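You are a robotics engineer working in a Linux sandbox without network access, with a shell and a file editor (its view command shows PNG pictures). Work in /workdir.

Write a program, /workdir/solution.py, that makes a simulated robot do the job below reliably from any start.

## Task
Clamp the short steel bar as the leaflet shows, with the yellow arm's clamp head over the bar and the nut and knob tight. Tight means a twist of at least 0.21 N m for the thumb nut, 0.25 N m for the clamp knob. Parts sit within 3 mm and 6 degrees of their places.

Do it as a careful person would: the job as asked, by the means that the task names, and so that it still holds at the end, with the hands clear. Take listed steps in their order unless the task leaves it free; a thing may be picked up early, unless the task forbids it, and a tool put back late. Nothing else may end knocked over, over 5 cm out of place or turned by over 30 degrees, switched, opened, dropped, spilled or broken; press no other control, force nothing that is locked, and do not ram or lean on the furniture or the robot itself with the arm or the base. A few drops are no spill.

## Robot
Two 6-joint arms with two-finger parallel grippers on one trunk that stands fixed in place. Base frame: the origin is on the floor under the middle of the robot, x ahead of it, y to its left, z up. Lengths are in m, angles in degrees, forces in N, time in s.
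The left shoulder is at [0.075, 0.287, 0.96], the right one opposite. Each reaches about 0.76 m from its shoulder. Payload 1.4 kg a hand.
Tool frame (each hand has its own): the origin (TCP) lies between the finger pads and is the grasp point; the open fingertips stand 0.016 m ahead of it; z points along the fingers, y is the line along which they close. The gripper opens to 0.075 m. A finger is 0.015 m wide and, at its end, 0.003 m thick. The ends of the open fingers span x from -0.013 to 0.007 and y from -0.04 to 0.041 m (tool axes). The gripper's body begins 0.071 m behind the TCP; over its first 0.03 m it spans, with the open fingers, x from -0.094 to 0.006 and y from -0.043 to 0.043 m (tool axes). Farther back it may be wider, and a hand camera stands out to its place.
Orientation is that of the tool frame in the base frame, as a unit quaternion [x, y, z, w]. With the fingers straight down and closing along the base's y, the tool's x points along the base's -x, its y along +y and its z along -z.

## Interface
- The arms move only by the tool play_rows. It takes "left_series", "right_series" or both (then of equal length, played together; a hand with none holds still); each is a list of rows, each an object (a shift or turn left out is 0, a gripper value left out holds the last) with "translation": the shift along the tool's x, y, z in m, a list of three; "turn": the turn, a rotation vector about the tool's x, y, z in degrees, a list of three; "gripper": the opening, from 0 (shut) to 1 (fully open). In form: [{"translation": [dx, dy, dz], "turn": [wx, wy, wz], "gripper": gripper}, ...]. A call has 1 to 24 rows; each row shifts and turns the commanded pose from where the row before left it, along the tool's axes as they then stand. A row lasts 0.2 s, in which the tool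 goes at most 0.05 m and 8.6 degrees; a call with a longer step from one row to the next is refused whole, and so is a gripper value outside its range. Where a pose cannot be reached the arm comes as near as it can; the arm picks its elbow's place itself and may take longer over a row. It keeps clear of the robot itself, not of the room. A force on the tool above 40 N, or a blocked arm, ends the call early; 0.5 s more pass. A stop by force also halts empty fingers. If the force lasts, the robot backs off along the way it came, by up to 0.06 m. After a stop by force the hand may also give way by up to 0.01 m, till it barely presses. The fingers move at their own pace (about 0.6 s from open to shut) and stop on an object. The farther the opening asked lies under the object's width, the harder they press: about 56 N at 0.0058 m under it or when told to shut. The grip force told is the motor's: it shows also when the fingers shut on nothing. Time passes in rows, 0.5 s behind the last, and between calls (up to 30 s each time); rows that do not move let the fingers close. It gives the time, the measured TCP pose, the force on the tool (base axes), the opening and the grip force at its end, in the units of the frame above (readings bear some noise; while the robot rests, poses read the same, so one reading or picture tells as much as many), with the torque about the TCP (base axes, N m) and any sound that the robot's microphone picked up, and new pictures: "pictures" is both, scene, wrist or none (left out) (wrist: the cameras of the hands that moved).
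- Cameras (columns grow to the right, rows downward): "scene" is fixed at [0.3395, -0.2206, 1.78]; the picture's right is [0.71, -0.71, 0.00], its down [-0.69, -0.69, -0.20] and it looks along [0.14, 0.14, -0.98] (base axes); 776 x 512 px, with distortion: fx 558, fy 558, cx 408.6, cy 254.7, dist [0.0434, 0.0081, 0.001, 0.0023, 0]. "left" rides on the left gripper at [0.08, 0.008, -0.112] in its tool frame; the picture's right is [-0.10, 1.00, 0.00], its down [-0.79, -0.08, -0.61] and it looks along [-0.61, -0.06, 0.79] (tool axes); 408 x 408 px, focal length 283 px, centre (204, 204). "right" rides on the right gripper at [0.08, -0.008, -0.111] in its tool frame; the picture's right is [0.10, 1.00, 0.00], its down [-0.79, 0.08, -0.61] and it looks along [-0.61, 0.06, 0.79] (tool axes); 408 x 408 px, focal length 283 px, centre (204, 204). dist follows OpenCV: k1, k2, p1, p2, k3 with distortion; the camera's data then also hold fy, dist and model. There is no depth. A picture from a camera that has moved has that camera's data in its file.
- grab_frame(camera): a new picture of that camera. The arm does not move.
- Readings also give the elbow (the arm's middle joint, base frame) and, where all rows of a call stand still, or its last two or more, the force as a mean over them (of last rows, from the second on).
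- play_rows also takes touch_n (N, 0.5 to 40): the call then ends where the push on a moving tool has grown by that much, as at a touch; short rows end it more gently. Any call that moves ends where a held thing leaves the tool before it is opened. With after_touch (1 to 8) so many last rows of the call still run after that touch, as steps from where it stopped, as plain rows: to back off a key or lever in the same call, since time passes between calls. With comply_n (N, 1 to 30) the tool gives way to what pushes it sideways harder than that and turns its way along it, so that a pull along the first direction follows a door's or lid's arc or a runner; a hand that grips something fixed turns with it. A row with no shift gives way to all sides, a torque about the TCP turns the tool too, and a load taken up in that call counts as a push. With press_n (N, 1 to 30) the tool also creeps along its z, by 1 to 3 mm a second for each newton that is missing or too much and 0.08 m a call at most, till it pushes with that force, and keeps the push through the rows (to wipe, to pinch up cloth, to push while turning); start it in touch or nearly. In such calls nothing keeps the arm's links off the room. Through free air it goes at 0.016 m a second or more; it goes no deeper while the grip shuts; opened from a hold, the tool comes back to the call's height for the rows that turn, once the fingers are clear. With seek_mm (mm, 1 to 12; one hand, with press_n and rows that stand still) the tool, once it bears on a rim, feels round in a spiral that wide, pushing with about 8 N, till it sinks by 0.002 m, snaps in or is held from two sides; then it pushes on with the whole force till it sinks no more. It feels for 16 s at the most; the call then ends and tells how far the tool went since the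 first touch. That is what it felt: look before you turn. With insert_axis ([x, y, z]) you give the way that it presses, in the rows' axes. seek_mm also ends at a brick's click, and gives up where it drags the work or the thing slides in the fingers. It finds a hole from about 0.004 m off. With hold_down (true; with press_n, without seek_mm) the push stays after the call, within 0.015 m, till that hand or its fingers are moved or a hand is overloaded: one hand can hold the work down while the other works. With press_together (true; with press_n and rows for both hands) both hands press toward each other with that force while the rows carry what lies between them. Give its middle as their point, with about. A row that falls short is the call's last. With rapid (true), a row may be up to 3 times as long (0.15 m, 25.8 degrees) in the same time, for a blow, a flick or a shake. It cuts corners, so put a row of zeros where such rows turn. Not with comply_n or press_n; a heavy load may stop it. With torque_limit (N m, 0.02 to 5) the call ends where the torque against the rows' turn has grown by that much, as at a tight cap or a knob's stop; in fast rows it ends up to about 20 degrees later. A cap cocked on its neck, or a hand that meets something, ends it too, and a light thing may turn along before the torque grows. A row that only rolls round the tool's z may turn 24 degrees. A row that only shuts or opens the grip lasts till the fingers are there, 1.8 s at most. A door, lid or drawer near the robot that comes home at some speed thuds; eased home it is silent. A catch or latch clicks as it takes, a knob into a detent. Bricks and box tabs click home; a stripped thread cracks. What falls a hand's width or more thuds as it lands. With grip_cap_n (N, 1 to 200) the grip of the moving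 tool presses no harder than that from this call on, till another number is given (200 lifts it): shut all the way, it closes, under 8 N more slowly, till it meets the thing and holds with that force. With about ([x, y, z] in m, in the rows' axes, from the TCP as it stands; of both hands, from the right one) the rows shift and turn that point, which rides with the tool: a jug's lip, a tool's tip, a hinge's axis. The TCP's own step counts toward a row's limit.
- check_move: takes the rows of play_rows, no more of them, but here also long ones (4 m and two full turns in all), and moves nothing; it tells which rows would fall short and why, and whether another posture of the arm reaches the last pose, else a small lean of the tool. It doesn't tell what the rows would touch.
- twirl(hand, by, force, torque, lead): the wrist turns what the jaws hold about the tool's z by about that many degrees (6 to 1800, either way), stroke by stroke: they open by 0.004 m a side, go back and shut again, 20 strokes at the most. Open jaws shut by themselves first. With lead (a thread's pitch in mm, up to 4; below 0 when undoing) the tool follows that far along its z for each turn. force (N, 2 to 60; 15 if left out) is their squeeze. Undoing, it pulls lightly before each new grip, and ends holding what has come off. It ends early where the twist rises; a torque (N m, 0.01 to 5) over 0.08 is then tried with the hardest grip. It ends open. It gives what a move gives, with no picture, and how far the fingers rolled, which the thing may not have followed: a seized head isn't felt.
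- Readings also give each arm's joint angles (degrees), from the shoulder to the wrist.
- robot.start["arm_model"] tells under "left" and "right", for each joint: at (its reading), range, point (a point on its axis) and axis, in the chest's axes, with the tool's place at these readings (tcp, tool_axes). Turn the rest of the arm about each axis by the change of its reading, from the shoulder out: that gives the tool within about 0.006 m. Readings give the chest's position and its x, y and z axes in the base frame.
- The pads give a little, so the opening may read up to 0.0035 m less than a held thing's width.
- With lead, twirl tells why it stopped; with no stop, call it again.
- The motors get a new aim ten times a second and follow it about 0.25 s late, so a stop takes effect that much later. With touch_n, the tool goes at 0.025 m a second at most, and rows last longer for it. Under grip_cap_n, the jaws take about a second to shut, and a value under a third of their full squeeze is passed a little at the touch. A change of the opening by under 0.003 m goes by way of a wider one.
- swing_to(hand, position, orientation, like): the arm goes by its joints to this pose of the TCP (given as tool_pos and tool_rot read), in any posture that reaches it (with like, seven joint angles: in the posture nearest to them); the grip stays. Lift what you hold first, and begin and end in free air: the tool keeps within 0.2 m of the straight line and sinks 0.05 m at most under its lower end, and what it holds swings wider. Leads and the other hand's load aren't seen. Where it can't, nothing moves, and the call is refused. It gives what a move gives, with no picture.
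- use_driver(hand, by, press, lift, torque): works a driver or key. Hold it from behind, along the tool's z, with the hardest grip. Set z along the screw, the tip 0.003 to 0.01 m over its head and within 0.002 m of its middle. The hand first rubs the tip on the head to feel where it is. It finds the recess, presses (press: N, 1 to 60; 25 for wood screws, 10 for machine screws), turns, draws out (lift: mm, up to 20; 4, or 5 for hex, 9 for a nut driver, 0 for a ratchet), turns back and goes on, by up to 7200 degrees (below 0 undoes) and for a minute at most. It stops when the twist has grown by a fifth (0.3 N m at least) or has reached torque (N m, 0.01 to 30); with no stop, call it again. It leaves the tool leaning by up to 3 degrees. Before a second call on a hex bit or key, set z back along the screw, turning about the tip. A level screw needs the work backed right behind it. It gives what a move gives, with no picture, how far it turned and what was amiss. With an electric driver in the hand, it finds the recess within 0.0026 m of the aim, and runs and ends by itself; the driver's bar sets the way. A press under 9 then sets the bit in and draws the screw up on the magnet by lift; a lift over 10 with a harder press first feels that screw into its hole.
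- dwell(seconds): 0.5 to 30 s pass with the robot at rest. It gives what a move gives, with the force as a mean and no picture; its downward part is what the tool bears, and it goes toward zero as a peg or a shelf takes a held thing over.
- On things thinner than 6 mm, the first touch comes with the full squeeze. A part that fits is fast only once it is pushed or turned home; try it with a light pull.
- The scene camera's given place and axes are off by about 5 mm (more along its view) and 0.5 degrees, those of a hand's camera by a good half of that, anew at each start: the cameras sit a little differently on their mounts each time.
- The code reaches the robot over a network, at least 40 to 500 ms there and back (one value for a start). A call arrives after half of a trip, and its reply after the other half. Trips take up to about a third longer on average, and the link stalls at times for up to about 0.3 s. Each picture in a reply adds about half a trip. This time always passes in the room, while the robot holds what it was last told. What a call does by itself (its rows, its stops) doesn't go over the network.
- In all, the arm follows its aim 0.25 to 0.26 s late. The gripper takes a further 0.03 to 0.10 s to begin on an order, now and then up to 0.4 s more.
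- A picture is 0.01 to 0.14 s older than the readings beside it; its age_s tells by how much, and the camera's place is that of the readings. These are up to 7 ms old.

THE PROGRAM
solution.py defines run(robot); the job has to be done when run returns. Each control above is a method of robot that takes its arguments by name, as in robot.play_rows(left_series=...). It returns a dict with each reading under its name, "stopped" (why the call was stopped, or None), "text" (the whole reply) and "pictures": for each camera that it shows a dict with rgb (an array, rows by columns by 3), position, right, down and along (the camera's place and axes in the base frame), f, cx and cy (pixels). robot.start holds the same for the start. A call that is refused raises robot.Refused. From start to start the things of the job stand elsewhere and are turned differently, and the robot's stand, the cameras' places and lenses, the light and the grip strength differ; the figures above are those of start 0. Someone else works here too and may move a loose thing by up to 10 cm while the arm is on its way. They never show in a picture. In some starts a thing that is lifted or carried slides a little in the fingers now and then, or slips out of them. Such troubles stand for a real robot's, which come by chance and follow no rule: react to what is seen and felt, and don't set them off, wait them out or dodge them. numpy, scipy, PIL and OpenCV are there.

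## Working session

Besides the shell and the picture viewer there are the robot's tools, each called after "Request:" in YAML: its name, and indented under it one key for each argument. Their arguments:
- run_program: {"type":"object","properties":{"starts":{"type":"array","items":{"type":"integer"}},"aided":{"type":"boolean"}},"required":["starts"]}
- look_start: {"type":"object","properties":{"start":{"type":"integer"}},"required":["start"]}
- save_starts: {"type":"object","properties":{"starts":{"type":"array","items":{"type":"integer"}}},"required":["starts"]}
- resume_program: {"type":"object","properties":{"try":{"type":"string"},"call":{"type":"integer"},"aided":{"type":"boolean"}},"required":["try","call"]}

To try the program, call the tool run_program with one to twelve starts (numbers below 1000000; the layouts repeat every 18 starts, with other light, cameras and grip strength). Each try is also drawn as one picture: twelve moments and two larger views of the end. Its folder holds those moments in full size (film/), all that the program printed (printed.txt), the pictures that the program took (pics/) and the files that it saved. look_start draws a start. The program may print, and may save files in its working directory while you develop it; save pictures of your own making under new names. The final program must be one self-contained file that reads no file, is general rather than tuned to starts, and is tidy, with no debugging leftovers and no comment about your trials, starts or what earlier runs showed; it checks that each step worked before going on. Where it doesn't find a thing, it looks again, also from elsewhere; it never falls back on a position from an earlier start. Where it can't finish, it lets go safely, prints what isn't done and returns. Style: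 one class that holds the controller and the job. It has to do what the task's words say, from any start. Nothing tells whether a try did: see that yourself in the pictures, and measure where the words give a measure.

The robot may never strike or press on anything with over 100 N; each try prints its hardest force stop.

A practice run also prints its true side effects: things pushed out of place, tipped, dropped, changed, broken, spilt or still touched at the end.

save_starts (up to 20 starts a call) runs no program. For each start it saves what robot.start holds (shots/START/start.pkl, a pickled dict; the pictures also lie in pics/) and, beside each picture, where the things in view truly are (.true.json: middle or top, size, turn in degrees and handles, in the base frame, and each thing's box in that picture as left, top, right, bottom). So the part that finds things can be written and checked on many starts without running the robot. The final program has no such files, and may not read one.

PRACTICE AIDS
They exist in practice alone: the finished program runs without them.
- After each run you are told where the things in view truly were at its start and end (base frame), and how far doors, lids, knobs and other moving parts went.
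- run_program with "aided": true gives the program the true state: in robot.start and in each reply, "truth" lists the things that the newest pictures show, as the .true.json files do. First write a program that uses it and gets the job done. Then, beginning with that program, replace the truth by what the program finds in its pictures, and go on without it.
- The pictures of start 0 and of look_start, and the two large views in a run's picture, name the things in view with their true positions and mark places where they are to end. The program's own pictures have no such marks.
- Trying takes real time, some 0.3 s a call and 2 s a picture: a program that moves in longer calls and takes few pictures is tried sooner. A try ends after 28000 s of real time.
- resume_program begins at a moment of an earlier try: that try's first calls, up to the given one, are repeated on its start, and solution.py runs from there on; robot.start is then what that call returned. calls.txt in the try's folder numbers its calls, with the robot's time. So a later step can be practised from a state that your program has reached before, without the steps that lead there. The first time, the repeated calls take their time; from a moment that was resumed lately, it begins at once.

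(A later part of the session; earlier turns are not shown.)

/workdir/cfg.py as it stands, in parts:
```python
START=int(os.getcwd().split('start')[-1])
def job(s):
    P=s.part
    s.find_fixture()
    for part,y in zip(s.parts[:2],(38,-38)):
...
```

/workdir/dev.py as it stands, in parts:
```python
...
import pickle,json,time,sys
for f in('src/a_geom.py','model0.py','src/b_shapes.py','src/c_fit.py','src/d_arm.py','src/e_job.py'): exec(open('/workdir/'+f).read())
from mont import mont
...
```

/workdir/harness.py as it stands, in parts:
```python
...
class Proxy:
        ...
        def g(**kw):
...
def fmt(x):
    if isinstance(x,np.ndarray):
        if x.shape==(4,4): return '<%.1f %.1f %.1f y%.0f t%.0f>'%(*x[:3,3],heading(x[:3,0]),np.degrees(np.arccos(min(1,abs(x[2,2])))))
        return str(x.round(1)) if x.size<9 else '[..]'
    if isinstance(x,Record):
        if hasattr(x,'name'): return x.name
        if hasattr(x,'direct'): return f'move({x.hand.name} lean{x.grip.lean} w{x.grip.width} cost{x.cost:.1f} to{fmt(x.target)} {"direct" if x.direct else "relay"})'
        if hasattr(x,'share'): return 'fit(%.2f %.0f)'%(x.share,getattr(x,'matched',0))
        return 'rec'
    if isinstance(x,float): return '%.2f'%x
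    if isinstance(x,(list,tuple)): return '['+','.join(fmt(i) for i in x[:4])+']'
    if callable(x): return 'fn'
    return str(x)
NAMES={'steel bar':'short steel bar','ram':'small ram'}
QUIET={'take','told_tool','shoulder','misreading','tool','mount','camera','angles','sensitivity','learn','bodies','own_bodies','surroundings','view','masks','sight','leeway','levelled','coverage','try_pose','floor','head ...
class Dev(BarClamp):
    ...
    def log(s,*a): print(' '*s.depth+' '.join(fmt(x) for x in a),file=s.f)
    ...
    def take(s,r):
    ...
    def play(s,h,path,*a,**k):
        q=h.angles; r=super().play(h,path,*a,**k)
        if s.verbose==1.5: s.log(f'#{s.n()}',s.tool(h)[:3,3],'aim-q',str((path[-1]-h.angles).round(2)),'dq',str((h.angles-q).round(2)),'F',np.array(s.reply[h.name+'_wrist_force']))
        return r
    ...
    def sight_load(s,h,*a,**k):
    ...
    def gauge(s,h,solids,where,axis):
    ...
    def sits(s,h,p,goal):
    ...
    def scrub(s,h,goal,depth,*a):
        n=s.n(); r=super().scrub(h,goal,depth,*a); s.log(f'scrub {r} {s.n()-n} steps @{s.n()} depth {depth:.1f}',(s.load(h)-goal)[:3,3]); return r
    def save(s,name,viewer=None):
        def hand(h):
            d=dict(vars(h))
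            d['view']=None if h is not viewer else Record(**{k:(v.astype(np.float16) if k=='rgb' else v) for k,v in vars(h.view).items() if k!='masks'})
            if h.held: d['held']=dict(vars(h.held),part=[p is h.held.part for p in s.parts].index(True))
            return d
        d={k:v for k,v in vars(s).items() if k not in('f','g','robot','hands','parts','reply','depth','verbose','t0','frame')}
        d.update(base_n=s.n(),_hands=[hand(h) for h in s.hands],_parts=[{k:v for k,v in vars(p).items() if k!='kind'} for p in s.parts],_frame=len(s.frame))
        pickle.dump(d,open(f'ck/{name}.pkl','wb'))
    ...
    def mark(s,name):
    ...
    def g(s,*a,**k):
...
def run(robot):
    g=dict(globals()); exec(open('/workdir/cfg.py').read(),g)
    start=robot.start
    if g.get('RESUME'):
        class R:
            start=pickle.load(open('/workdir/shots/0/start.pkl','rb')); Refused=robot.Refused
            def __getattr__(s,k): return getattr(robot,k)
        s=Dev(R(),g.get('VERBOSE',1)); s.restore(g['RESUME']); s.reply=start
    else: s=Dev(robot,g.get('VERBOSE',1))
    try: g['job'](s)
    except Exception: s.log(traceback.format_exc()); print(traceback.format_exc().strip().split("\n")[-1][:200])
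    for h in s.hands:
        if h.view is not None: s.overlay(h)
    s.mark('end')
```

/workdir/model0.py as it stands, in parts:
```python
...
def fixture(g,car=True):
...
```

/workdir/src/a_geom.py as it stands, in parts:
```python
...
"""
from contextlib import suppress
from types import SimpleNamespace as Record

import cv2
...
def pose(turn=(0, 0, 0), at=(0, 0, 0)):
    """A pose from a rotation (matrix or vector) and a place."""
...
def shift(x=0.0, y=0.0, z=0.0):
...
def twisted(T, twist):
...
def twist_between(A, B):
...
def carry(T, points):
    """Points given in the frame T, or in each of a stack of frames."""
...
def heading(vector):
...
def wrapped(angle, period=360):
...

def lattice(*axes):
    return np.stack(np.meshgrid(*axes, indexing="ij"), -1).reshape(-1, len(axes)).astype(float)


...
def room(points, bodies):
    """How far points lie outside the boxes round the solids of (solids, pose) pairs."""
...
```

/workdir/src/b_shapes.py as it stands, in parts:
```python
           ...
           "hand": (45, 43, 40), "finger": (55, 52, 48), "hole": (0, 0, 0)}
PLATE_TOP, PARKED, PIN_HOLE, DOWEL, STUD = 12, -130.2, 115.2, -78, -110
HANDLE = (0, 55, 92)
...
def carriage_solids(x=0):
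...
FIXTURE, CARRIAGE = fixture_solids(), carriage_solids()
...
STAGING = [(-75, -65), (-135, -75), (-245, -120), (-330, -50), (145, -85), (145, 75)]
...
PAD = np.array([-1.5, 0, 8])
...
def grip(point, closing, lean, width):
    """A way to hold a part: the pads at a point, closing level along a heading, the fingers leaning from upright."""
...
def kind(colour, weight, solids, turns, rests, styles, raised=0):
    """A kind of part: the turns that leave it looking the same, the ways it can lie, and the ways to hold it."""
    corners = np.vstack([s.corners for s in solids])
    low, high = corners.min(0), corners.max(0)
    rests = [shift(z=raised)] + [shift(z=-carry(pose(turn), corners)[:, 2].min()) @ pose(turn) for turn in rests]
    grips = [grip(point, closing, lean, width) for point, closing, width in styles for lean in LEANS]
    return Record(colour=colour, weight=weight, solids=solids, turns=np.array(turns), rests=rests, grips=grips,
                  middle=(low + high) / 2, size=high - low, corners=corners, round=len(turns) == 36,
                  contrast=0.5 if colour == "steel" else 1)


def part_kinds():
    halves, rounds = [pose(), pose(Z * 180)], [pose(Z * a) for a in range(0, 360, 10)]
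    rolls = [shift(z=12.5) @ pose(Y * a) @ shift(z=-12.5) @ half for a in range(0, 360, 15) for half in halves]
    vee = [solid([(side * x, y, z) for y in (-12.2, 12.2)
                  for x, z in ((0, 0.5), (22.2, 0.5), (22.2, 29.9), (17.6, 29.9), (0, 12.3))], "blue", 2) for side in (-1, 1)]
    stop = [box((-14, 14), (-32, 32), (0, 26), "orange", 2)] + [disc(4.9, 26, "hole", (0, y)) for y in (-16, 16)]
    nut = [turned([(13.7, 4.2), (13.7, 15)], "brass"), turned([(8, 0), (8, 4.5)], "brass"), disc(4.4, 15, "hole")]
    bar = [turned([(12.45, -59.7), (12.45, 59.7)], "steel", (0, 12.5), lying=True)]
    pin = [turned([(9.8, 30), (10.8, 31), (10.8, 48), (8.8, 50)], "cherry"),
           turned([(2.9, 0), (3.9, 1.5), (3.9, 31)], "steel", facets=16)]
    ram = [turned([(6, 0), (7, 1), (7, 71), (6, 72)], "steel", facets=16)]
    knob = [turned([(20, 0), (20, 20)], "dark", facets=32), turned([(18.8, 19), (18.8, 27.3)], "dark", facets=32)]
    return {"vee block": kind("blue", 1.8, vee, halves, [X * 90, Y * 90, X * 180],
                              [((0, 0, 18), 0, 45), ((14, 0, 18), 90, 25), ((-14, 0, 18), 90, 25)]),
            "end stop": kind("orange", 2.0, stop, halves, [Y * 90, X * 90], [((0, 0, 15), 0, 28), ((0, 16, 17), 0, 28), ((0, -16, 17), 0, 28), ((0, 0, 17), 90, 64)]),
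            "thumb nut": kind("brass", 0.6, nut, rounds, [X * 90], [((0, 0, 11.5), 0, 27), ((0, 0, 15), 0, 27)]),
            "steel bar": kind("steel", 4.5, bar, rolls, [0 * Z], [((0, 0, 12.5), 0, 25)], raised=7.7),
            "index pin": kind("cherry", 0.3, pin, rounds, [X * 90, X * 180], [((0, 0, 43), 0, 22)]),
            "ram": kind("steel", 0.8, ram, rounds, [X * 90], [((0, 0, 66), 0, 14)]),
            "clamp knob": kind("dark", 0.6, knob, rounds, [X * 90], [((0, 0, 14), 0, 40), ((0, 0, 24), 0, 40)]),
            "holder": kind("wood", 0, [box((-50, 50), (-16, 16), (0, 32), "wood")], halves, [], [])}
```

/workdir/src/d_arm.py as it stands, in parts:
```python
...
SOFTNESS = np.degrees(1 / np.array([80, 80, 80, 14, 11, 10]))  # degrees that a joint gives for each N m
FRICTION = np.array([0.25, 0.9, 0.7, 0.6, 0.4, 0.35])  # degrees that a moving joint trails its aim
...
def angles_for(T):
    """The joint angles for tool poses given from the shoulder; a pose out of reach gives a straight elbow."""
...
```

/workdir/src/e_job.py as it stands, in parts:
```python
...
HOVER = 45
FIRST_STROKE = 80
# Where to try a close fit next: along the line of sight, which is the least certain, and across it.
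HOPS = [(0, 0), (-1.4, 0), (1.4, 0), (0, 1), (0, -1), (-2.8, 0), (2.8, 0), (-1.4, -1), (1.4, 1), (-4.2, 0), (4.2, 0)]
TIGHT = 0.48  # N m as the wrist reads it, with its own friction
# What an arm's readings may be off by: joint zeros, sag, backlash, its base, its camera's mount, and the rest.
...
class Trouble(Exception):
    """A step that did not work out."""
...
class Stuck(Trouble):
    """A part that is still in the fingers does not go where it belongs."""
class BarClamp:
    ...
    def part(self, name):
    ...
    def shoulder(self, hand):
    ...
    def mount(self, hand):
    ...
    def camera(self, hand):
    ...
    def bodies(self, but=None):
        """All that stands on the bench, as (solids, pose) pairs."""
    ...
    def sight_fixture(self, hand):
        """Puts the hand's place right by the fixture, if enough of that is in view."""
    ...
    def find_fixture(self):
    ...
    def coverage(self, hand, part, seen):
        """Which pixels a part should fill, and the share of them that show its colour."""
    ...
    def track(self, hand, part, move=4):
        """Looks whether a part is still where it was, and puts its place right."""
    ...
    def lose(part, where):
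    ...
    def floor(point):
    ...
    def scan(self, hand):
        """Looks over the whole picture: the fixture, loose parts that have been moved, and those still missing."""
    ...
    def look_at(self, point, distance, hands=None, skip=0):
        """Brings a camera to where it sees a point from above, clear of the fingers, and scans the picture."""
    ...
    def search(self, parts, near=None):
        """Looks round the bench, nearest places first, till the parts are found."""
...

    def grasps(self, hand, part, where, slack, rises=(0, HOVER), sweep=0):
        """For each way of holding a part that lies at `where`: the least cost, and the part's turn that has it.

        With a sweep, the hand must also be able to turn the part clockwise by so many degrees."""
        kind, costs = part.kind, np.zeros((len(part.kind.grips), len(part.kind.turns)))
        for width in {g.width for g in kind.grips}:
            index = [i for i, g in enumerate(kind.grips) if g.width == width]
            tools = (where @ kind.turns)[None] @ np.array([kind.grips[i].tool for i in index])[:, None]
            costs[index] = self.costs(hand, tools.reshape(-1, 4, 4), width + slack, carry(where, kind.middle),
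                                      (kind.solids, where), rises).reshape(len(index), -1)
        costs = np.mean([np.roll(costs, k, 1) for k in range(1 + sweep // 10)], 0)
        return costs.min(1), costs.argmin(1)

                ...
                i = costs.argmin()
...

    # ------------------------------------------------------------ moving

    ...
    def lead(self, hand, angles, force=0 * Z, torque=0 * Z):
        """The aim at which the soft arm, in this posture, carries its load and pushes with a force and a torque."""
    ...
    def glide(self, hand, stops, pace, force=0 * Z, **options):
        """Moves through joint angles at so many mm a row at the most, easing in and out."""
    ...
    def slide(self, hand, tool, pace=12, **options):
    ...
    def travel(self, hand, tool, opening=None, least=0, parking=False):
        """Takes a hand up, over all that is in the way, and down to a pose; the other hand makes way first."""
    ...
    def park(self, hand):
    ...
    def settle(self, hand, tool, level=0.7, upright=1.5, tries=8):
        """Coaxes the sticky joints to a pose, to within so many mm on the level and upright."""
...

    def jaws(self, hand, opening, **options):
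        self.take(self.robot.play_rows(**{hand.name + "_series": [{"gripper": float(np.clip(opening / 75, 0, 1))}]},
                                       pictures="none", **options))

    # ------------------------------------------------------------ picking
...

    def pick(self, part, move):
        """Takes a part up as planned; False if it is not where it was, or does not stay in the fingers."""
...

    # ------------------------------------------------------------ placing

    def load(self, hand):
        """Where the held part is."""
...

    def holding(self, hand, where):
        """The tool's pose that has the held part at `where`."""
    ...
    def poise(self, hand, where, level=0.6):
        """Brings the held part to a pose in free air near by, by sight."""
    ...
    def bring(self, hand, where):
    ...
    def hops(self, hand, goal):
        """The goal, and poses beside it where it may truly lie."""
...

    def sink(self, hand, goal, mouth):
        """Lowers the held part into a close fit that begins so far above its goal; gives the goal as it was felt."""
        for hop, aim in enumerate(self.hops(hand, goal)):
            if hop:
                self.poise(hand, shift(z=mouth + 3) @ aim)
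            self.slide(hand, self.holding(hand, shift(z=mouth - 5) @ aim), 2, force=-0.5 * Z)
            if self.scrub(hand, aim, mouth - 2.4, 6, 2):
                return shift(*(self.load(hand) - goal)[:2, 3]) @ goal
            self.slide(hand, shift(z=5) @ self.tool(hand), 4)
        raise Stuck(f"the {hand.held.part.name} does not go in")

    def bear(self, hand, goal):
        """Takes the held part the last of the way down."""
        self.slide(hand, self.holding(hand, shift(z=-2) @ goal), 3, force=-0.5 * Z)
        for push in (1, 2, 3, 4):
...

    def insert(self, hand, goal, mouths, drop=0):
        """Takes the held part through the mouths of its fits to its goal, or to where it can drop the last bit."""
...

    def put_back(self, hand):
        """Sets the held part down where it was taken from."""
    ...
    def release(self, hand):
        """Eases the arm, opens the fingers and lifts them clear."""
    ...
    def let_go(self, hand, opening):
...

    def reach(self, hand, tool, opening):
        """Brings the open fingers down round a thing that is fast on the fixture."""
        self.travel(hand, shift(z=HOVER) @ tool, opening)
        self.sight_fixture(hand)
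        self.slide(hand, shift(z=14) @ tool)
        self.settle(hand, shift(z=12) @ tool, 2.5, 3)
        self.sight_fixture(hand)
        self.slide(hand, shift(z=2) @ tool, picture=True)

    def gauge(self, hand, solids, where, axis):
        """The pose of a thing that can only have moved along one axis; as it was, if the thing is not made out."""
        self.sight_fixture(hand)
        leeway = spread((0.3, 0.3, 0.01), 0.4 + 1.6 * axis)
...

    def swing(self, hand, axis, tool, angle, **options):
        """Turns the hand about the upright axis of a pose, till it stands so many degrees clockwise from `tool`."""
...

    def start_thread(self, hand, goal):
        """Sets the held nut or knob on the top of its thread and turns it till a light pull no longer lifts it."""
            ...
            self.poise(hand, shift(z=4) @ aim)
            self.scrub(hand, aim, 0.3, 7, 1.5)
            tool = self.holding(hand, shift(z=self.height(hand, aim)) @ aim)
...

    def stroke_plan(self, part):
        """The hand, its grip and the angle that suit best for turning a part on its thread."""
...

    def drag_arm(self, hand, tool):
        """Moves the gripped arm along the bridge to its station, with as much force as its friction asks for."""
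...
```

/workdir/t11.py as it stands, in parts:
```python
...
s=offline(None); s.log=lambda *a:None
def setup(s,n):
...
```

View /workdir/v/a.png

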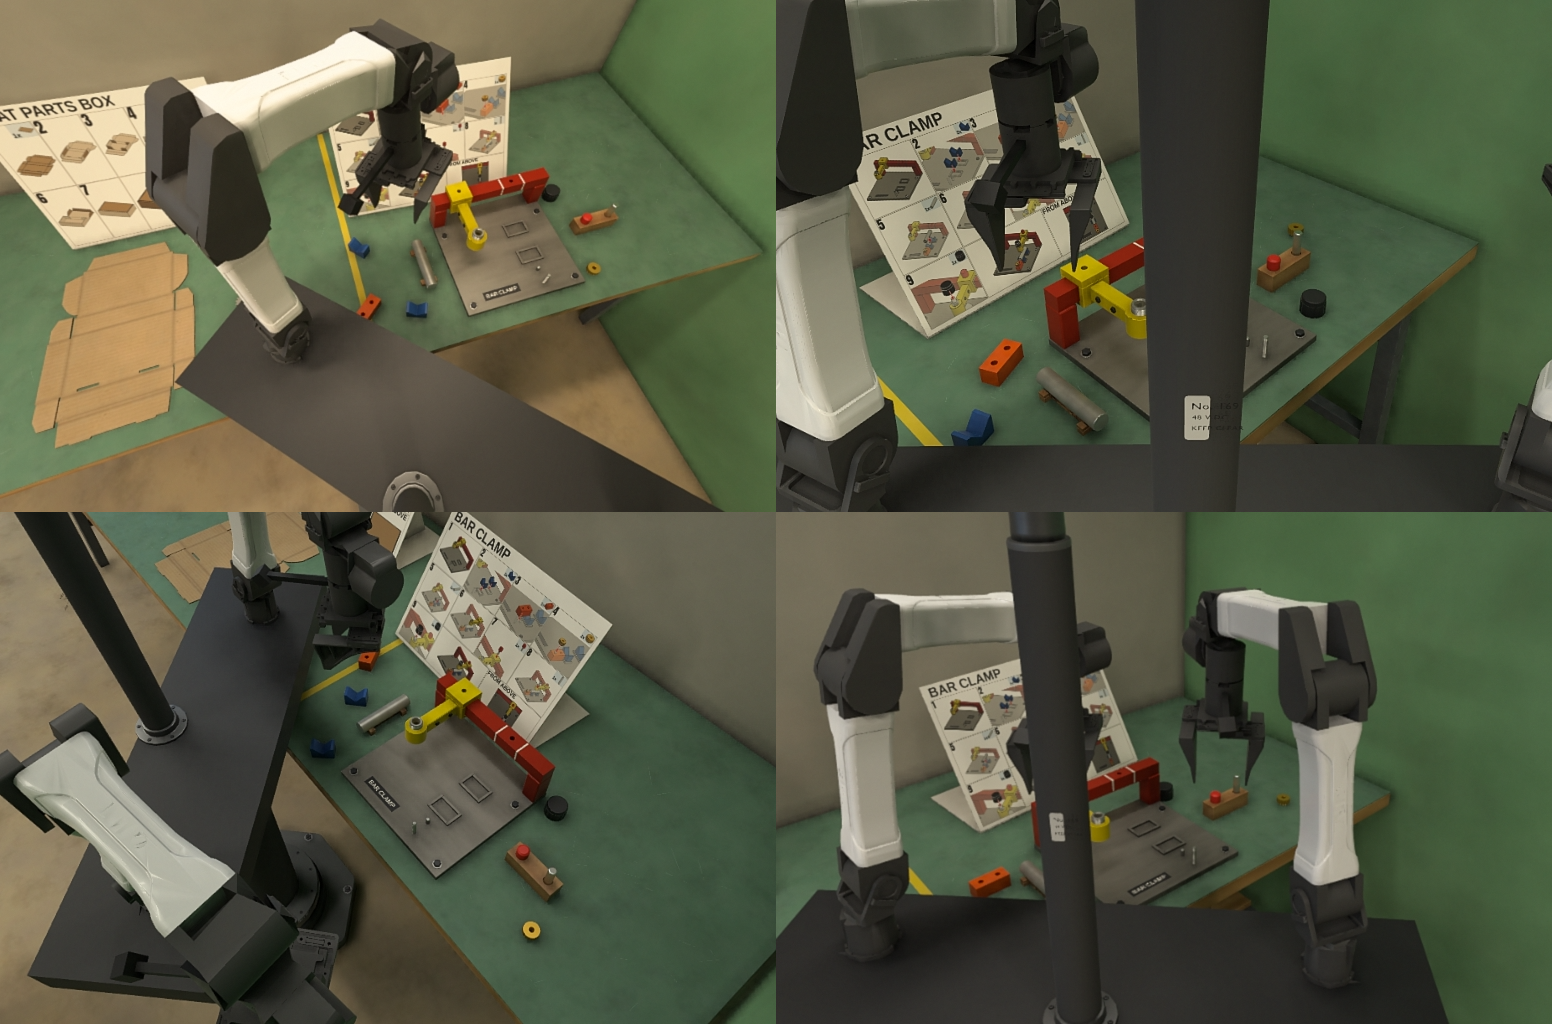

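```bash
cd /workdir && cp -r src /tmp/src_bak1 && python3 - <<'E'
import re
def sub(path, old, new, cnt=1):
    t=open(path).read()
    assert t.count(old)>=1, (path, old[:60])
    assert cnt!=1 or t.count(old)==1, ('multi', old[:60])
    open(path,'w').write(t.replace(old,new))
def between(path, a, b, new):
    t=open(path).read(); i=t.index(a); j=t.index(b,i) if b else len(t)
    open(path,'w').write(t[:i]+new+t[j:])
B,Ej,D='src/b_shapes.py','src/e_job.py','src/d_arm.py'
sub(B,'12, -130.2, 115.2','12, -131, 115.2')
sub(B,'[(12.45, -59.7), (12.45, 59.7)]','[(11.5, -60), (12.45, -59), (12.45, 59), (11.5, 60)]')
sub(Ej,'TIGHT = 0.48  # N m as the wrist reads it, with its own friction','TIGHT = 0.42  # N m beyond the friction of the joints')
sub('src/a_geom.py','''def lattice(*axes):''','''def about(axis, angle):
    """A clockwise turn round the upright axis of a pose."""
    return axis @ pose(Z * -angle) @ inv(axis)


def lattice(*axes):''')
between(Ej,'    def grasps(self','    # ------------------------------------------------------------ moving','''    def grasps(self, hand, part, where, slack, rises=(0, HOVER)):
        """The cost of each way of holding a part that lies at `where`, for each of the part's turns."""
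        kind, costs = part.kind, np.zeros(part.kind.tools.shape[:2])
        for width in {g.width for g in kind.grips}:
            index = [i for i, g in enumerate(kind.grips) if g.width == width]
            costs[index] = self.costs(hand, where @ kind.tools[index].reshape(-1, 4, 4), min(width + slack, 75),
                                      carry(where, kind.middle), (kind.solids, part.pose), rises).reshape(len(index), -1)
        return costs

    @staticmethod
    def swept(costs, sweep):
        """The mean of costs over a clockwise stroke from each turn on."""
        return np.mean([np.roll(costs, k, 1) for k in range(1 + sweep // 10)], 0)

    def fits_at(self, part, where, margin):
        """Whether a part would lie clear of all else there."""
        others = self.bodies((part.kind.solids, part.pose))
        return room(carry(shift(z=margin + 1) @ where, part.kind.corners), others).min() > margin

    def plan(self, part, goal, sweep, slack):
        """The next move of a part: straight to its goal, or to a place from where it can be taken there."""
        here = [self.grasps(hand, part, part.pose, slack) for hand in self.hands]
        there = [self.swept(self.grasps(hand, part, goal, 10), sweep) for hand in self.hands]

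        def onward(starts):
            return min((a.min(1) + 1.5 * b.min(1)).min() for a, b in zip(starts, there))

        ends, toll = [(goal, there, 0)], 25 if part.name in ("steel bar", "ram") else 3
        if np.min(here) < np.inf and onward(here) > 1.5 * np.min(there) + 2 + toll and part.name != "index pin":
            for x, y in STAGING:
                for yaw in [0] if part.kind.round else range(0, 180, 30):
                    where = pose(Z * yaw, (x, y, self.floor((x, y))))
                    if self.fits_at(part, where, 12):
                        between = [self.grasps(hand, part, where, 22) for hand in self.hands]
                        ends.append((where, between, toll + onward(between)))
        moves = []
        for where, ending, later in ends:
            for hand, start, end in zip(self.hands, here, ending):
                costs = start.min(1) + end.min(1) * (1.5 if where is goal else 0.5) + later
                i = costs.argmin()
                moves.append(Record(cost=costs[i], hand=hand, grip=part.kind.grips[i], slack=slack,
                                    turn=part.kind.turns[start[i].argmin()], direct=where is goal,
                                    target=where @ part.kind.turns[end[i].argmin()]))
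        move = min(moves, key=lambda m: m.cost)
        return move if move.cost < np.inf else None

''')
sub(B,'''                  middle=(low + high) / 2,''','''                  tools=np.array([[turn @ g.tool for turn in turns] for g in grips]), middle=(low + high) / 2,
                 ''')
sub(Ej,'''    def jaws(self, hand, opening, **options):
        self.take(self.robot.play_rows(**{hand.name + "_series": [{"gripper": float(np.clip(opening / 75, 0, 1))}]},
                                       pictures="none", **options))
''','''    def jaws(self, hand, opening, squeeze=200):
        self.take(self.robot.play_rows(**{hand.name + "_series": [{"gripper": float(np.clip(opening / 75, 0, 1))}]},
                                       pictures="none", grip_cap_n=squeeze))
''')
between(Ej,'    def pick(self','    # ------------------------------------------------------------ placing','''    def approach(self, hand, part, hold, opening):
        """Brings the tool by sight to a pose in a loose part's frame; False if the part is not where it was."""
        planned = part.pose @ hold
        hand.shunned.append(planned)
        self.travel(hand, shift(z=HOVER) @ planned, opening)
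        self.scan(hand)
        for height in (HOVER, 14, 0):
            if height < HOVER:
                self.slide(hand, shift(z=height + 3) @ part.pose @ hold)
                self.settle(hand, shift(z=height) @ part.pose @ hold, 2.5 if height else 1.2, 3 if height else 1.5)
                self.sight_fixture(hand)
            if (part.pose is not None and not self.track(hand, part, 6 if height == HOVER else 2)
                    and self.coverage(hand, part, inv(self.camera(hand)) @ part.pose).clear > 0.4):
                self.lose(part, part.pose)
            if part.pose is None or norm(twist_between(part.pose @ hold, planned) / np.repeat((15, 20), 3)) > 1:
                self.slide(hand, shift(z=HOVER - height) @ self.tool(hand))
                return False
        self.settle(hand, part.pose @ hold, 1.5, 1.5, tries=4)
        return True

    def pick(self, part, move):
        """Takes a part up as planned; False if it is not where it was."""
        hand, pads = move.hand, pose(at=PAD)
        if not self.approach(hand, part, move.turn @ move.grip.tool, min(move.grip.width + move.slack, 75)):
            return False
        self.jaws(hand, 0)
        home = part.pose @ move.turn
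        miss = twist_between(self.tool(hand) @ pads, home @ move.grip.tool @ pads) * (0, 1, 0, 1, 0, 1)
        taken = inv(self.mount(hand)) @ twisted(pads, miss) @ inv(move.grip.tool @ pads)
        hand.held, part.pose = Record(part=part, grip=move.grip, home=home, taken=taken, seen=taken), None
        self.slide(hand, shift(z=HOVER) @ self.tool(hand), picture=True)
        self.sight_load(hand)
        return True

    def rake_plan(self, part):
        """The hand, its pose on the part's top and the way that suit best for drawing a part out of a bad place."""
        kind, own = part.kind, (part.kind.solids, part.pose)
        top = np.r_[carry(part.pose, kind.middle)[:2], carry(part.pose, kind.corners)[:, 2].max() + 5]
        ways = [RAKE * pose(Z * angle)[:3, 0] for angle in range(0, 360, 20)]
        ways = [(min(self.grasps(hand, part, shift(*way) @ part.pose, 22).min() for hand in self.hands), way)
                for way in ways if all(self.fits_at(part, shift(*way * k) @ part.pose, 1 + 5 * k) for k in (0.3, 0.6, 1))]
        options = []
        for later, way in sorted(ways, key=lambda w: w[0])[:3]:
            for hand in self.hands:
                swing, spot = heading(top - self.shoulder(hand)[:3, 3]), top - way / RAKE * kind.size[:2].min() / 4
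                tools = np.array([pose(Z * (swing + yaw), spot) @ pose(Y * (180 - lean)) @ pose(Z * roll) @ shift(z=-15)
                                  for yaw, lean, roll in lattice((-20, 0, 20), range(0, 80, 6), range(-90, 91, 15))])
                costs = sum(self.costs(hand, shift(*way * k) @ tools, 0, top, own, (-5, HOVER), 4) for k in (0, 0.5, 1))
                options.append(Record(cost=costs.min() / 3 + min(later, 50), hand=hand, way=way, tool=tools[costs.argmin()]))
        if min((o.cost for o in options), default=np.inf) == np.inf:
            raise Trouble(f"no hand can take the {part.name} to its place")
        return min(options, key=lambda o: o.cost)

    def rake(self, part):
        """Draws a part along the bench with the shut fingertips pressed lightly on its top."""
        plan = self.rake_plan(part)
        hand = plan.hand
        if self.approach(hand, part, inv(part.pose) @ plan.tool, 0):
            self.slide(hand, shift(z=-8) @ self.tool(hand), 2, force=-2 * Z)
            self.slide(hand, shift(*plan.way) @ self.tool(hand), 5, force=-4 * Z)
            self.slide(hand, shift(z=HOVER) @ self.tool(hand))
            self.lose(part, shift(*plan.way) @ part.pose)
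            part.astray = True

''')
sub(Ej,'FIRST_STROKE = 80\n','FIRST_STROKE = 80\nRAKE = 65\n')
between(Ej,'    def sink(self','    def bear(self','''    def sink(self, hand, goal, mouth):
        """Lowers the held part into a close fit that begins so far above its goal; gives the goal as it was felt."""
        for hop, aim in enumerate(self.hops(hand, goal)):
            if hop:
                self.slide(hand, shift(z=5) @ self.tool(hand), 4)
                self.poise(hand, shift(z=mouth + 3) @ aim)
            self.slide(hand, self.holding(hand, shift(z=mouth - 5) @ aim), 2, force=-0.5 * Z)
            if self.scrub(hand, aim, mouth - 2.4, 6, 2):
                self.bear(hand, shift(*(self.load(hand) - goal)[:2, 3], max(mouth - 7, 0)) @ goal)
                if self.height(hand, goal) < mouth - 2.2:
                    return shift(*(self.load(hand) - goal)[:2, 3]) @ goal
        raise Stuck(f"the {hand.held.part.name} does not go in")

''')
between(Ej,'    def insert(self','    def put_back(self','''    def insert(self, hand, goal, mouths):
        """Takes the held part through the mouths of its fits to its goal."""
        self.bring(hand, shift(z=mouths[0] + 22) @ goal)
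        self.poise(hand, shift(z=mouths[0] + 3) @ goal)
        for mouth in mouths:
            goal = self.sink(hand, goal, mouth)
        for _ in range(3):
            if self.height(hand, goal) < 2.3:
                return
            self.bear(hand, goal)
        raise Stuck(f"the {hand.held.part.name} does not go home")

    def lay_bar(self, hand, goal):
        """Brings the bar down beside the end stop, then along to it, and into the vees."""
        self.bring(hand, shift(0, 6, 30) @ goal)
        self.poise(hand, shift(0, 6, 4) @ goal, 1)
        self.poise(hand, shift(z=3) @ goal)
        self.bear(hand, goal)

''')
between(Ej,'    def reach(self','    def gauge(self','''    def reach(self, hand, tool, opening):
        """Brings the open fingers down round a thing that is fast on the fixture."""
        self.travel(hand, shift(z=HOVER) @ tool, opening)
        self.sight_fixture(hand)
        self.slide(hand, shift(z=30) @ tool)
        self.settle(hand, shift(z=28) @ tool, 2.5, 3)
        self.sight_fixture(hand)
        if not self.settle(hand, shift(z=28) @ tool, 4, 6):
            raise Trouble("a hand does not get to where it has to work")
        self.slide(hand, shift(z=2) @ tool, picture=True)

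''')
between(Ej,'    def swing(self','    def start_thread(self','''    def swung(self, hand, tool):
        """How far the hand has turned clockwise from a pose."""
        return wrapped(-heading((self.tool(hand) @ inv(tool))[:3, 0]) - 90) + 90

    def swing(self, hand, axis, tool, angle, **options):
        """Turns the hand about the upright axis of a pose, till it stands so many degrees clockwise from `tool`."""
        now = self.swung(hand, tool)
        angles = np.linspace(now, angle, 2 + int(abs(angle - now) / 10))[1:]
        return self.glide(hand, [self.angles(hand, about(axis, a) @ tool) for a in angles], 30, **options)

''')
between(Ej,'    def stroke_plan(self','    def drag_arm(self','''    def stroke_plan(self, part, sweeps, care):
        """The hand, its grip and the angle that suit best for turning a part on its thread.

        `care` weighs the torque that the friction of the arm's own joints takes up."""
        options = []
        for hand in self.hands:
            angles = angles_for(inv(self.shoulder(hand)) @ part.pose @ part.kind.tools)
            drag = np.abs(angles - np.roll(angles, 1, 1)) @ (FRICTION / SOFTNESS) / 10
            work = self.grasps(hand, part, part.pose, 20, (0, -8)) + care * drag
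            coming = self.grasps(hand, part, part.pose, 20, (HOVER,))
            for sweep in sweeps:
                costs = self.swept(work, sweep) + 0.3 * coming + 300 / sweep + hand.parked
                best = np.unravel_index(costs.argmin(), costs.shape)
                options.append(Record(cost=costs[best], hand=hand, sweep=sweep, drag=self.swept(drag, sweep)[best],
                                      opening=part.kind.grips[best[0]].width + 20, tool=part.kind.tools[best]))
        stroke = min(options, key=lambda o: o.cost)
        if stroke.cost == np.inf:
            raise Trouble(f"no hand can turn the {part.name}")
        return stroke

    def run_down(self, part, stroke, seat):
        """One light stroke; True if the part has met its seat."""
        self.jaws(stroke.hand, 0, squeeze=15)
        free = self.swing(stroke.hand, part.pose, part.pose @ stroke.tool, stroke.sweep, force=-0.5 * Z, torque_limit=0.2)
        return not free and part.pose[2, 3] < seat + 2.5

    def cinch(self, part, stroke, seat):
        """One hard stroke, twisting more and more; True once the wrist has twice felt the full torque on the seat."""
        hand, felt = stroke.hand, 0
        self.jaws(hand, 0)
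        tool = self.tool(hand)
        for torque in np.minimum(np.arange(0.4, 3, 0.1), 1.3):
            angle = self.swung(hand, tool)
            aim = self.lead(hand, self.angles(hand, about(part.pose, angle) @ tool), torque=-torque * Z)
            if angle > stroke.sweep or not self.play(hand, [aim] * 3):
                break
            arm = self.fixture[:3, :3] @ (self.tool(hand) - part.pose)[:3, 3] / 1000
            twist = self.reply[hand.name + "_moment"][2] + np.cross(arm, self.reply[hand.name + "_wrist_force"])[2]
            felt = felt + 1 if twist > TIGHT + stroke.drag else 0
            if felt == 2:
                return part.pose[2, 3] < seat + 2.5
        return False

    def turn_till(self, done, part, stroke, seat, most):
        """Takes a fresh grip for stroke after stroke, of so many degrees in all, till one of them does it."""
        hand = stroke.hand
        self.reach(hand, part.pose @ stroke.tool, stroke.opening)
        for _ in range(most // stroke.sweep):
            part.pose = self.gauge(hand, part.kind.solids, part.pose, Z)
            self.settle(hand, part.pose @ stroke.tool, 2, 1.5, 3)
            if done(part, stroke, seat):
                return self.let_go(hand, stroke.opening)
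            self.play(hand, [hand.angles])
            self.jaws(hand, stroke.opening)
            self.swing(hand, part.pose, part.pose @ stroke.tool, 0, picture=True)
        raise Trouble(f"the {part.name} does not get tight")

    # ------------------------------------------------------------ the job

    def move_part(self, part, move, put, drop):
        """Makes one planned move; True if the part then sits at its goal."""
        hand = move.hand
        if not self.pick(part, move):
            return False
        try:
            (put if move.direct else self.set_down)(hand, move.target)
        except Stuck:
            self.put_back(hand)
            return False
        self.release(hand)
        if move.direct and self.sits(hand, part, shift(z=-drop) @ move.target):
            return True
        part.pose, part.astray = move.target, True
        if move.direct or not self.track(hand, part):
            self.lose(part, move.target)
        return False

    def install(self, part, goal, put, drop=0, sweep=0):
        """Fetches a part and puts it at its goal, or lets it drop the last bit.

        Begins again where the part is lost, dropped or badly seated."""
        goal = shift(z=drop) @ goal
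        for hand in self.hands:
            hand.shunned = []
        for _ in range(12):
            self.search([part], part.last)
            move = self.plan(part, goal, sweep, 22) or self.plan(part, goal, sweep, 15)
            if move is None:
                self.rake(part)
                continue
            try:
                part.seated = self.move_part(part, move, put, drop)
            except Dropped:
                self.scan(move.hand)
            if part.seated:
                return
        raise Trouble(f"the {part.name} is not in its place")

    def fit_in(self, part, goal, mouths, drop=0):
        self.install(part, goal, partial(self.insert, mouths=np.array(mouths) - drop), drop)

    def screw_on(self, part, top, seat):
        """Starts a part on its thread, runs it down to its seat and tightens it."""
        self.install(part, top, self.start_thread, sweep=FIRST_STROKE)
        self.turn_till(self.run_down, part, self.stroke_plan(part, (40, 60, 90, 120, 150, 160), 0.5), seat, 4000)
        self.turn_till(self.cinch, part, self.stroke_plan(part, (30,), 15), seat, 800)

''')
sub('src/a_geom.py','from contextlib import suppress\n','from contextlib import suppress\nfrom functools import partial\n')
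open(Ej,'a').write('''
    def survey(self):
        """Finds the fixture, and lets each hand learn its own place by it."""
        self.find_fixture()
        for hand in self.hands:
            if hand.view is not None:
                self.scan(hand)
        for hand in reversed(self.hands):
            for skip in (0, 4, 8):
                self.look_at(np.array([-50 - 90 * hand.side, 0, 30]), 340, [hand], skip)
                if hand.placed:
                    break

    def steps(self):
        """The leaflet's steps in their order, each with what it is to bring about."""
        far, near, stop, nut, bar, pin, ram, knob, _ = self.parts
        return [("fixture found", self.survey),
                ("far vee block in its pocket", lambda: self.fit_in(far, shift(0, 38, PLATE_TOP), [4.5])),
                ("near vee block in its pocket", lambda: self.fit_in(near, shift(0, -38, PLATE_TOP), [4.5])),
                ("end stop on its stud and dowel", lambda: self.fit_in(stop, shift(0, -94, PLATE_TOP), [35, 14])),
                ("thumb nut tight", lambda: self.screw_on(nut, shift(0, STUD, 45.4), 38.3)),
                ("bar in the vees at the stop", lambda: self.install(bar, shift(0, -1.5, 30.4), self.lay_bar)),
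                ("clamp arm between its marks", self.slide_arm),
                ("index pin in", lambda: self.fit_in(pin, shift(self.station, PIN_HOLE, 86.2), [30, 17.8])),
                ("ram in the clamp head", lambda: self.fit_in(ram, shift(self.station, 0, 55.4), [61.4], drop=7)),
                ("clamp knob tight", lambda: self.screw_on(knob, shift(self.station, 0, 113.6), 106.3))]

    def stand_clear(self):
        """Sets down what a hand still holds, lets go and takes both hands out of the way."""
        for hand in sorted(self.hands, key=lambda h: h.parked):
            with suppress(Trouble, self.robot.Refused):
                if hand.held:
                    self.put_back(hand)
            with suppress(Trouble, self.robot.Refused):
                if not hand.parked:
                    hand.held = None
                    self.let_go(hand, min(hand.opening + 15, 75))
                    self.park(hand)

    def work(self):
        steps = self.steps()
        try:
            while steps:
                steps[0][1]()
                steps.pop(0)
        except (Trouble, self.robot.Refused) as trouble:
            print(f"Stopped: {trouble}. Not done: {'; '.join(name for name, _ in steps)}.")
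        else:
            print("The bar is clamped.")
        finally:
            self.stand_clear()


def run(robot):
    BarClamp(robot).work()
''')
sub(Ej,'self.scrub(hand, aim, 0.3, 7, 1.5)','self.scrub(hand, aim, 0.5, 7, 1.5)')
E
python3 - <<'E'
t=open('/workdir/harness.py').read()
t=t.replace("'height','swing'}","'height','swing','swung','swept','fits_at','steps','work','fit_in','run_down','approach'}")
t=t.replace("    def save(s,name","""    def steps(s):
        def go(name,f):
            try: f()
            except Exception: s.log(traceback.format_exc()); raise
            s.mark(name.replace(' ','_'))
        every=[(name,functools.partial(go,name,f)) for name,f in super().steps()]
        return [x for i,x in enumerate(every) if i in getattr(s,'only',range(99))]
    def cinch(s,part,stroke,seat):
        s.cinching=part; s.log('stroke',stroke.hand,'drag',float(stroke.drag),'q',stroke.hand.angles)
        try: return super().cinch(part,stroke,seat)
        finally: s.cinching=None
    def save(s,name""")
t=t.replace("""        if s.verbose==1.5:""","""        if getattr(s,'cinching',None) is not None: s.log(f'cinch #{s.n()} M',str(np.array(s.reply[h.name+'_moment'])),'F',np.array(s.reply[h.name+'_wrist_force']),'hd %.1f'%heading(s.tool(h)[:3,1]))
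        if s.verbose==1.5:""")
t=t.replace("'verbose','t0','frame')}","'verbose','t0','frame','cinching')}")
t=t.replace("""        if hasattr(x,'share'):""","""        if hasattr(x,'way'): return f'rake({x.hand.name} cost{x.cost:.1f} way{fmt(x.way)} {fmt(x.tool)})'
        if hasattr(x,'sweep'): return f'stroke({x.hand.name} cost{x.cost:.1f} sweep{x.sweep} drag{x.drag:.2f} {fmt(x.tool)})'
        if hasattr(x,'share'):""")
open('/workdir/harness.py','w').write(t)
t=open('/workdir/dev.py').read()
open('/workdir/cfg.py','w').write('''START=int(os.getcwd().split('start')[-1])
def job(s):
    s.work()
''')
E
cat > t17.py <<'E'
from t11 import *
import sys
for n in range(18):
    F=setup(s,n); o=f'{n:2d} '
    nut,knob=s.part('thumb nut'),s.part('clamp knob')
    for p in s.parts[:3]+[s.part('steel bar')]: p.pose=None
    for p,top in((nut,shift(0,STUD,45.4)),(knob,shift(0,0,113.6))):
        if p is knob:
            s.frame=FIXTURE+carriage_solids(0); s.part('index pin').pose=shift(0,115,86.2); s.part('ram').pose=None
        t=time.time(); m=s.plan(p,top,80,22) or s.plan(p,top,80,15)
        if m is None:
            try: m=s.rake_plan(p)
            except Trouble as e: m=str(e)
        p.pose=top if p is knob else shift(0,STUD,40)
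        o+=f'\n   {fmt(m)} {getattr(m,"slack","")} {time.time()-t:.1f}s '+fmt(s.stroke_plan(p,(40,60,90,120,150,160),.5))[:38]+' '+fmt(s.stroke_plan(p,(30,),15))
    print(o)
E
python3 t17.py
```

```text
 0 
   move(right lean20 w27 cost1.5 to<0.0 -110.0 45.4 y-160 t0> direct) 22 0.5s stroke(right cost2.3 sweep160 drag0.10 stroke(right cost11.5 sweep30 drag0.09 <-0.0 -2.9 19.1 y-90 t10>)
   move(right lean40 w40 cost3.1 to<0.0 0.0 113.6 y-160 t0> direct) 22 0.2s stroke(right cost4.7 sweep120 drag1.19 stroke(right cost15.4 sweep30 drag0.26 <-0.0 -4.1 21.0 y-90 t20>)
 1 
   move(right lean20 w27 cost1.3 to<0.0 -110.0 45.4 y-150 t0> direct) 22 0.6s stroke(right cost2.4 sweep160 drag0.10 stroke(right cost11.6 sweep30 drag0.09 <-0.0 -2.9 19.1 y-90 t10>)
   rake(right cost6.2 way[ 11.3 -64.    0. ] <125.6 110.4 41.1 y-135 t54>)  2.8s stroke(left cost5.6 sweep90 drag1.14 < stroke(left cost17.5 sweep30 drag0.40 <-4.6 -2.6 20.2 y-150 t30>)
 2 
   rake(right cost5.6 way[ 11.3 -64.    0. ] <297.1 63.7 28.9 y-127 t54>)  2.7s stroke(right cost2.3 sweep160 drag0.10 stroke(right cost11.5 sweep30 drag0.09 <-0.0 -2.9 19.1 y-90 t10>)
   move(right lean30 w40 cost1.9 to<0.0 0.0 113.6 y-150 t0> direct) 22 0.5s stroke(right cost4.3 sweep120 drag0.90 stroke(right cost14.6 sweep30 drag0.23 <0.7 -4.1 21.0 y-80 t20>)
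 3 
   move(right lean30 w27 cost2.9 to<0.0 -110.0 45.4 y-140 t0> direct) 22 0.6s stroke(left cost2.5 sweep160 drag0.10  stroke(left cost11.7 sweep30 drag0.09 <-2.5 -1.4 22.6 y-150 t10>)
   move(left lean52 w40 cost5.4 to<0.0 0.0 113.6 y160 t0> direct) 22 0.3s stroke(left cost3.8 sweep150 drag0.61  stroke(left cost14.2 sweep30 drag0.22 <-2.7 -3.2 31.0 y-130 t20>)
 4 
   move(right lean30 w27 cost2.2 to<0.0 -110.0 45.4 y-160 t0> direct) 22 0.7s stroke(right cost2.3 sweep160 drag0.10 stroke(right cost11.5 sweep30 drag0.09 <-0.0 -2.9 19.1 y-90 t10>)
   rake(right cost3.8 way[ 11.3 -64.    0. ] <122.6 120.9 41.1 y-116 t54>)  3.2s stroke(right cost4.3 sweep120 drag0.90 stroke(right cost14.6 sweep30 drag0.23 <0.7 -4.1 21.0 y-80 t20>)
 5 
   move(right lean48 w27 cost5.2 to<0.0 -110.0 45.4 y170 t0> direct) 22 0.7s stroke(right cost2.3 sweep160 drag0.10 stroke(right cost11.5 sweep30 drag0.09 <-0.0 -2.9 19.1 y-90 t10>)
   move(right lean30 w40 cost1.9 to<0.0 0.0 113.6 y-150 t0> direct) 22 0.5s stroke(right cost4.3 sweep120 drag0.90 stroke(right cost14.6 sweep30 drag0.23 <0.7 -4.1 21.0 y-80 t20>)
 6 
   move(right lean10 w27 cost0.9 to<0.0 -110.0 45.4 y-160 t0> direct) 22 0.7s stroke(right cost2.3 sweep160 drag0.10 stroke(right cost11.5 sweep30 drag0.09 <-0.0 -2.9 19.1 y-90 t10>)
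   move(right lean40 w40 cost3.4 to<0.0 0.0 113.6 y-150 t0> direct) 22 0.3s stroke(right cost4.3 sweep120 drag0.90 stroke(right cost14.6 sweep30 drag0.23 <0.7 -4.1 21.0 y-80 t20>)
 7 
   move(right lean48 w27 cost7.1 to<0.0 -110.0 45.4 y170 t0> direct) 22 2.9s stroke(right cost2.3 sweep160 drag0.10 stroke(right cost11.5 sweep30 drag0.09 <-0.0 -2.9 19.1 y-90 t10>)
   move(right lean30 w40 cost1.9 to<0.0 0.0 113.6 y-150 t0> direct) 22 0.5s stroke(right cost4.3 sweep120 drag0.90 stroke(right cost14.6 sweep30 drag0.23 <0.7 -4.1 21.0 y-80 t20>)
 8 
   move(right lean10 w27 cost0.9 to<0.0 -110.0 45.4 y-150 t0> direct) 22 0.9s stroke(right cost2.4 sweep160 drag0.10 stroke(right cost11.6 sweep30 drag0.09 <-0.0 -2.9 19.1 y-90 t10>)
   move(right lean40 w40 cost3.1 to<0.0 0.0 113.6 y-150 t0> direct) 22 0.4s stroke(left cost5.6 sweep90 drag1.14 < stroke(left cost17.5 sweep30 drag0.40 <-4.6 -2.6 20.2 y-150 t30>)
 9 
   move(right lean20 w27 cost2.0 to<0.0 -110.0 45.4 y-140 t0> direct) 22 0.7s stroke(right cost2.4 sweep160 drag0.30 stroke(right cost11.7 sweep30 drag0.09 <0.5 -2.8 22.6 y-80 t10>)
   move(right lean10 w40 cost0.8 to<0.0 0.0 113.6 y-140 t0> direct) 22 0.6s stroke(right cost2.4 sweep160 drag0.10 stroke(right cost11.6 sweep30 drag0.09 <1.0 -2.7 31.6 y-70 t10>)
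10 
   move(right lean30 w27 cost2.9 to<0.0 -110.0 45.4 y180 t0> direct) 22 0.6s stroke(right cost2.4 sweep160 drag0.30 stroke(right cost11.7 sweep30 drag0.09 <0.5 -2.8 22.6 y-80 t10>)
   move(right lean10 w40 cost1.0 to<0.0 0.0 113.6 y-140 t0> direct) 22 0.6s stroke(right cost2.4 sweep160 drag0.10 stroke(right cost11.6 sweep30 drag0.09 <1.0 -2.7 31.6 y-70 t10>)
11 
   move(right lean10 w27 cost1.1 to<0.0 -110.0 45.4 y-160 t0> direct) 22 1.0s stroke(right cost2.3 sweep160 drag0.10 stroke(right cost11.5 sweep30 drag0.09 <-0.0 -2.9 19.1 y-90 t10>)
   move(right lean48 w40 cost4.5 to<0.0 0.0 113.6 y-150 t0> direct) 22 0.5s stroke(right cost4.3 sweep120 drag0.90 stroke(right cost14.6 sweep30 drag0.23 <0.7 -4.1 21.0 y-80 t20>)
12 
   move(right lean30 w27 cost2.9 to<0.0 -110.0 45.4 y-160 t0> direct) 22 0.6s stroke(right cost2.3 sweep160 drag0.10 stroke(right cost11.5 sweep30 drag0.09 <-0.0 -2.9 19.1 y-90 t10>)
   move(right lean30 w40 cost2.1 to<0.0 0.0 113.6 y-160 t0> direct) 22 0.6s stroke(right cost4.7 sweep120 drag1.19 stroke(right cost15.4 sweep30 drag0.26 <-0.0 -4.1 21.0 y-90 t20>)
13 
   move(right lean30 w27 cost3.2 to<0.0 -110.0 45.4 y-160 t0> direct) 22 0.7s stroke(right cost2.3 sweep160 drag0.10 stroke(right cost11.5 sweep30 drag0.09 <-0.0 -2.9 19.1 y-90 t10>)
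   rake(right cost3.8 way[ 11.3 -64.    0. ] <117.7 120.2 41.1 y-115 t54>)  4.5s stroke(right cost4.3 sweep120 drag0.90 stroke(right cost14.6 sweep30 drag0.23 <0.7 -4.1 21.0 y-80 t20>)
14 
   move(right lean20 w27 cost3.4 to<0.0 -110.0 45.4 y170 t0> direct) 22 0.6s stroke(right cost2.5 sweep160 drag0.29 stroke(right cost11.9 sweep30 drag0.09 <-0.0 -2.9 22.6 y-90 t10>)
   move(right lean10 w40 cost0.4 to<0.0 0.0 113.6 y-150 t0> direct) 22 1.0s stroke(right cost2.3 sweep160 drag0.10 stroke(right cost11.5 sweep30 drag0.09 <0.5 -2.8 31.6 y-80 t10>)
15 
   move(right lean20 w27 cost1.3 to<0.0 -110.0 45.4 y-160 t0> direct) 22 1.0s stroke(right cost2.3 sweep160 drag0.10 stroke(right cost11.5 sweep30 drag0.09 <-0.0 -2.9 19.1 y-90 t10>)
   move(right lean56 w40 cost7.5 to<0.0 0.0 113.6 y-150 t0> direct) 22 3.2s stroke(right cost4.3 sweep120 drag0.90 stroke(right cost14.6 sweep30 drag0.23 <0.7 -4.1 21.0 y-80 t20>)
16 
   move(right lean-20 w27 cost4.0 to<0.0 -110.0 45.4 y-170 t0> direct) 22 0.5s stroke(right cost2.7 sweep160 drag0.29 stroke(right cost12.3 sweep30 drag0.10 <-1.4 -2.5 22.6 y-120 t10>)
   move(right lean0 w40 cost0.4 to<0.0 0.0 113.6 y-160 t0> direct) 22 0.8s stroke(right cost2.3 sweep160 drag0.10 stroke(right cost11.5 sweep30 drag0.09 <-0.0 -2.9 31.6 y-90 t10>)
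17 
   move(right lean20 w27 cost1.2 to<0.0 -110.0 45.4 y-150 t0> direct) 22 0.8s stroke(right cost2.4 sweep160 drag0.10 stroke(right cost11.6 sweep30 drag0.09 <-0.0 -2.9 19.1 y-90 t10>)
   move(right lean56 w40 cost6.4 to<0.0 0.0 113.6 y-150 t0> direct) 22 0.3s stroke(left cost5.6 sweep90 drag1.14 < stroke(left cost17.5 sweep30 drag0.40 <-4.6 -2.6 20.2 y-150 t30>)
```

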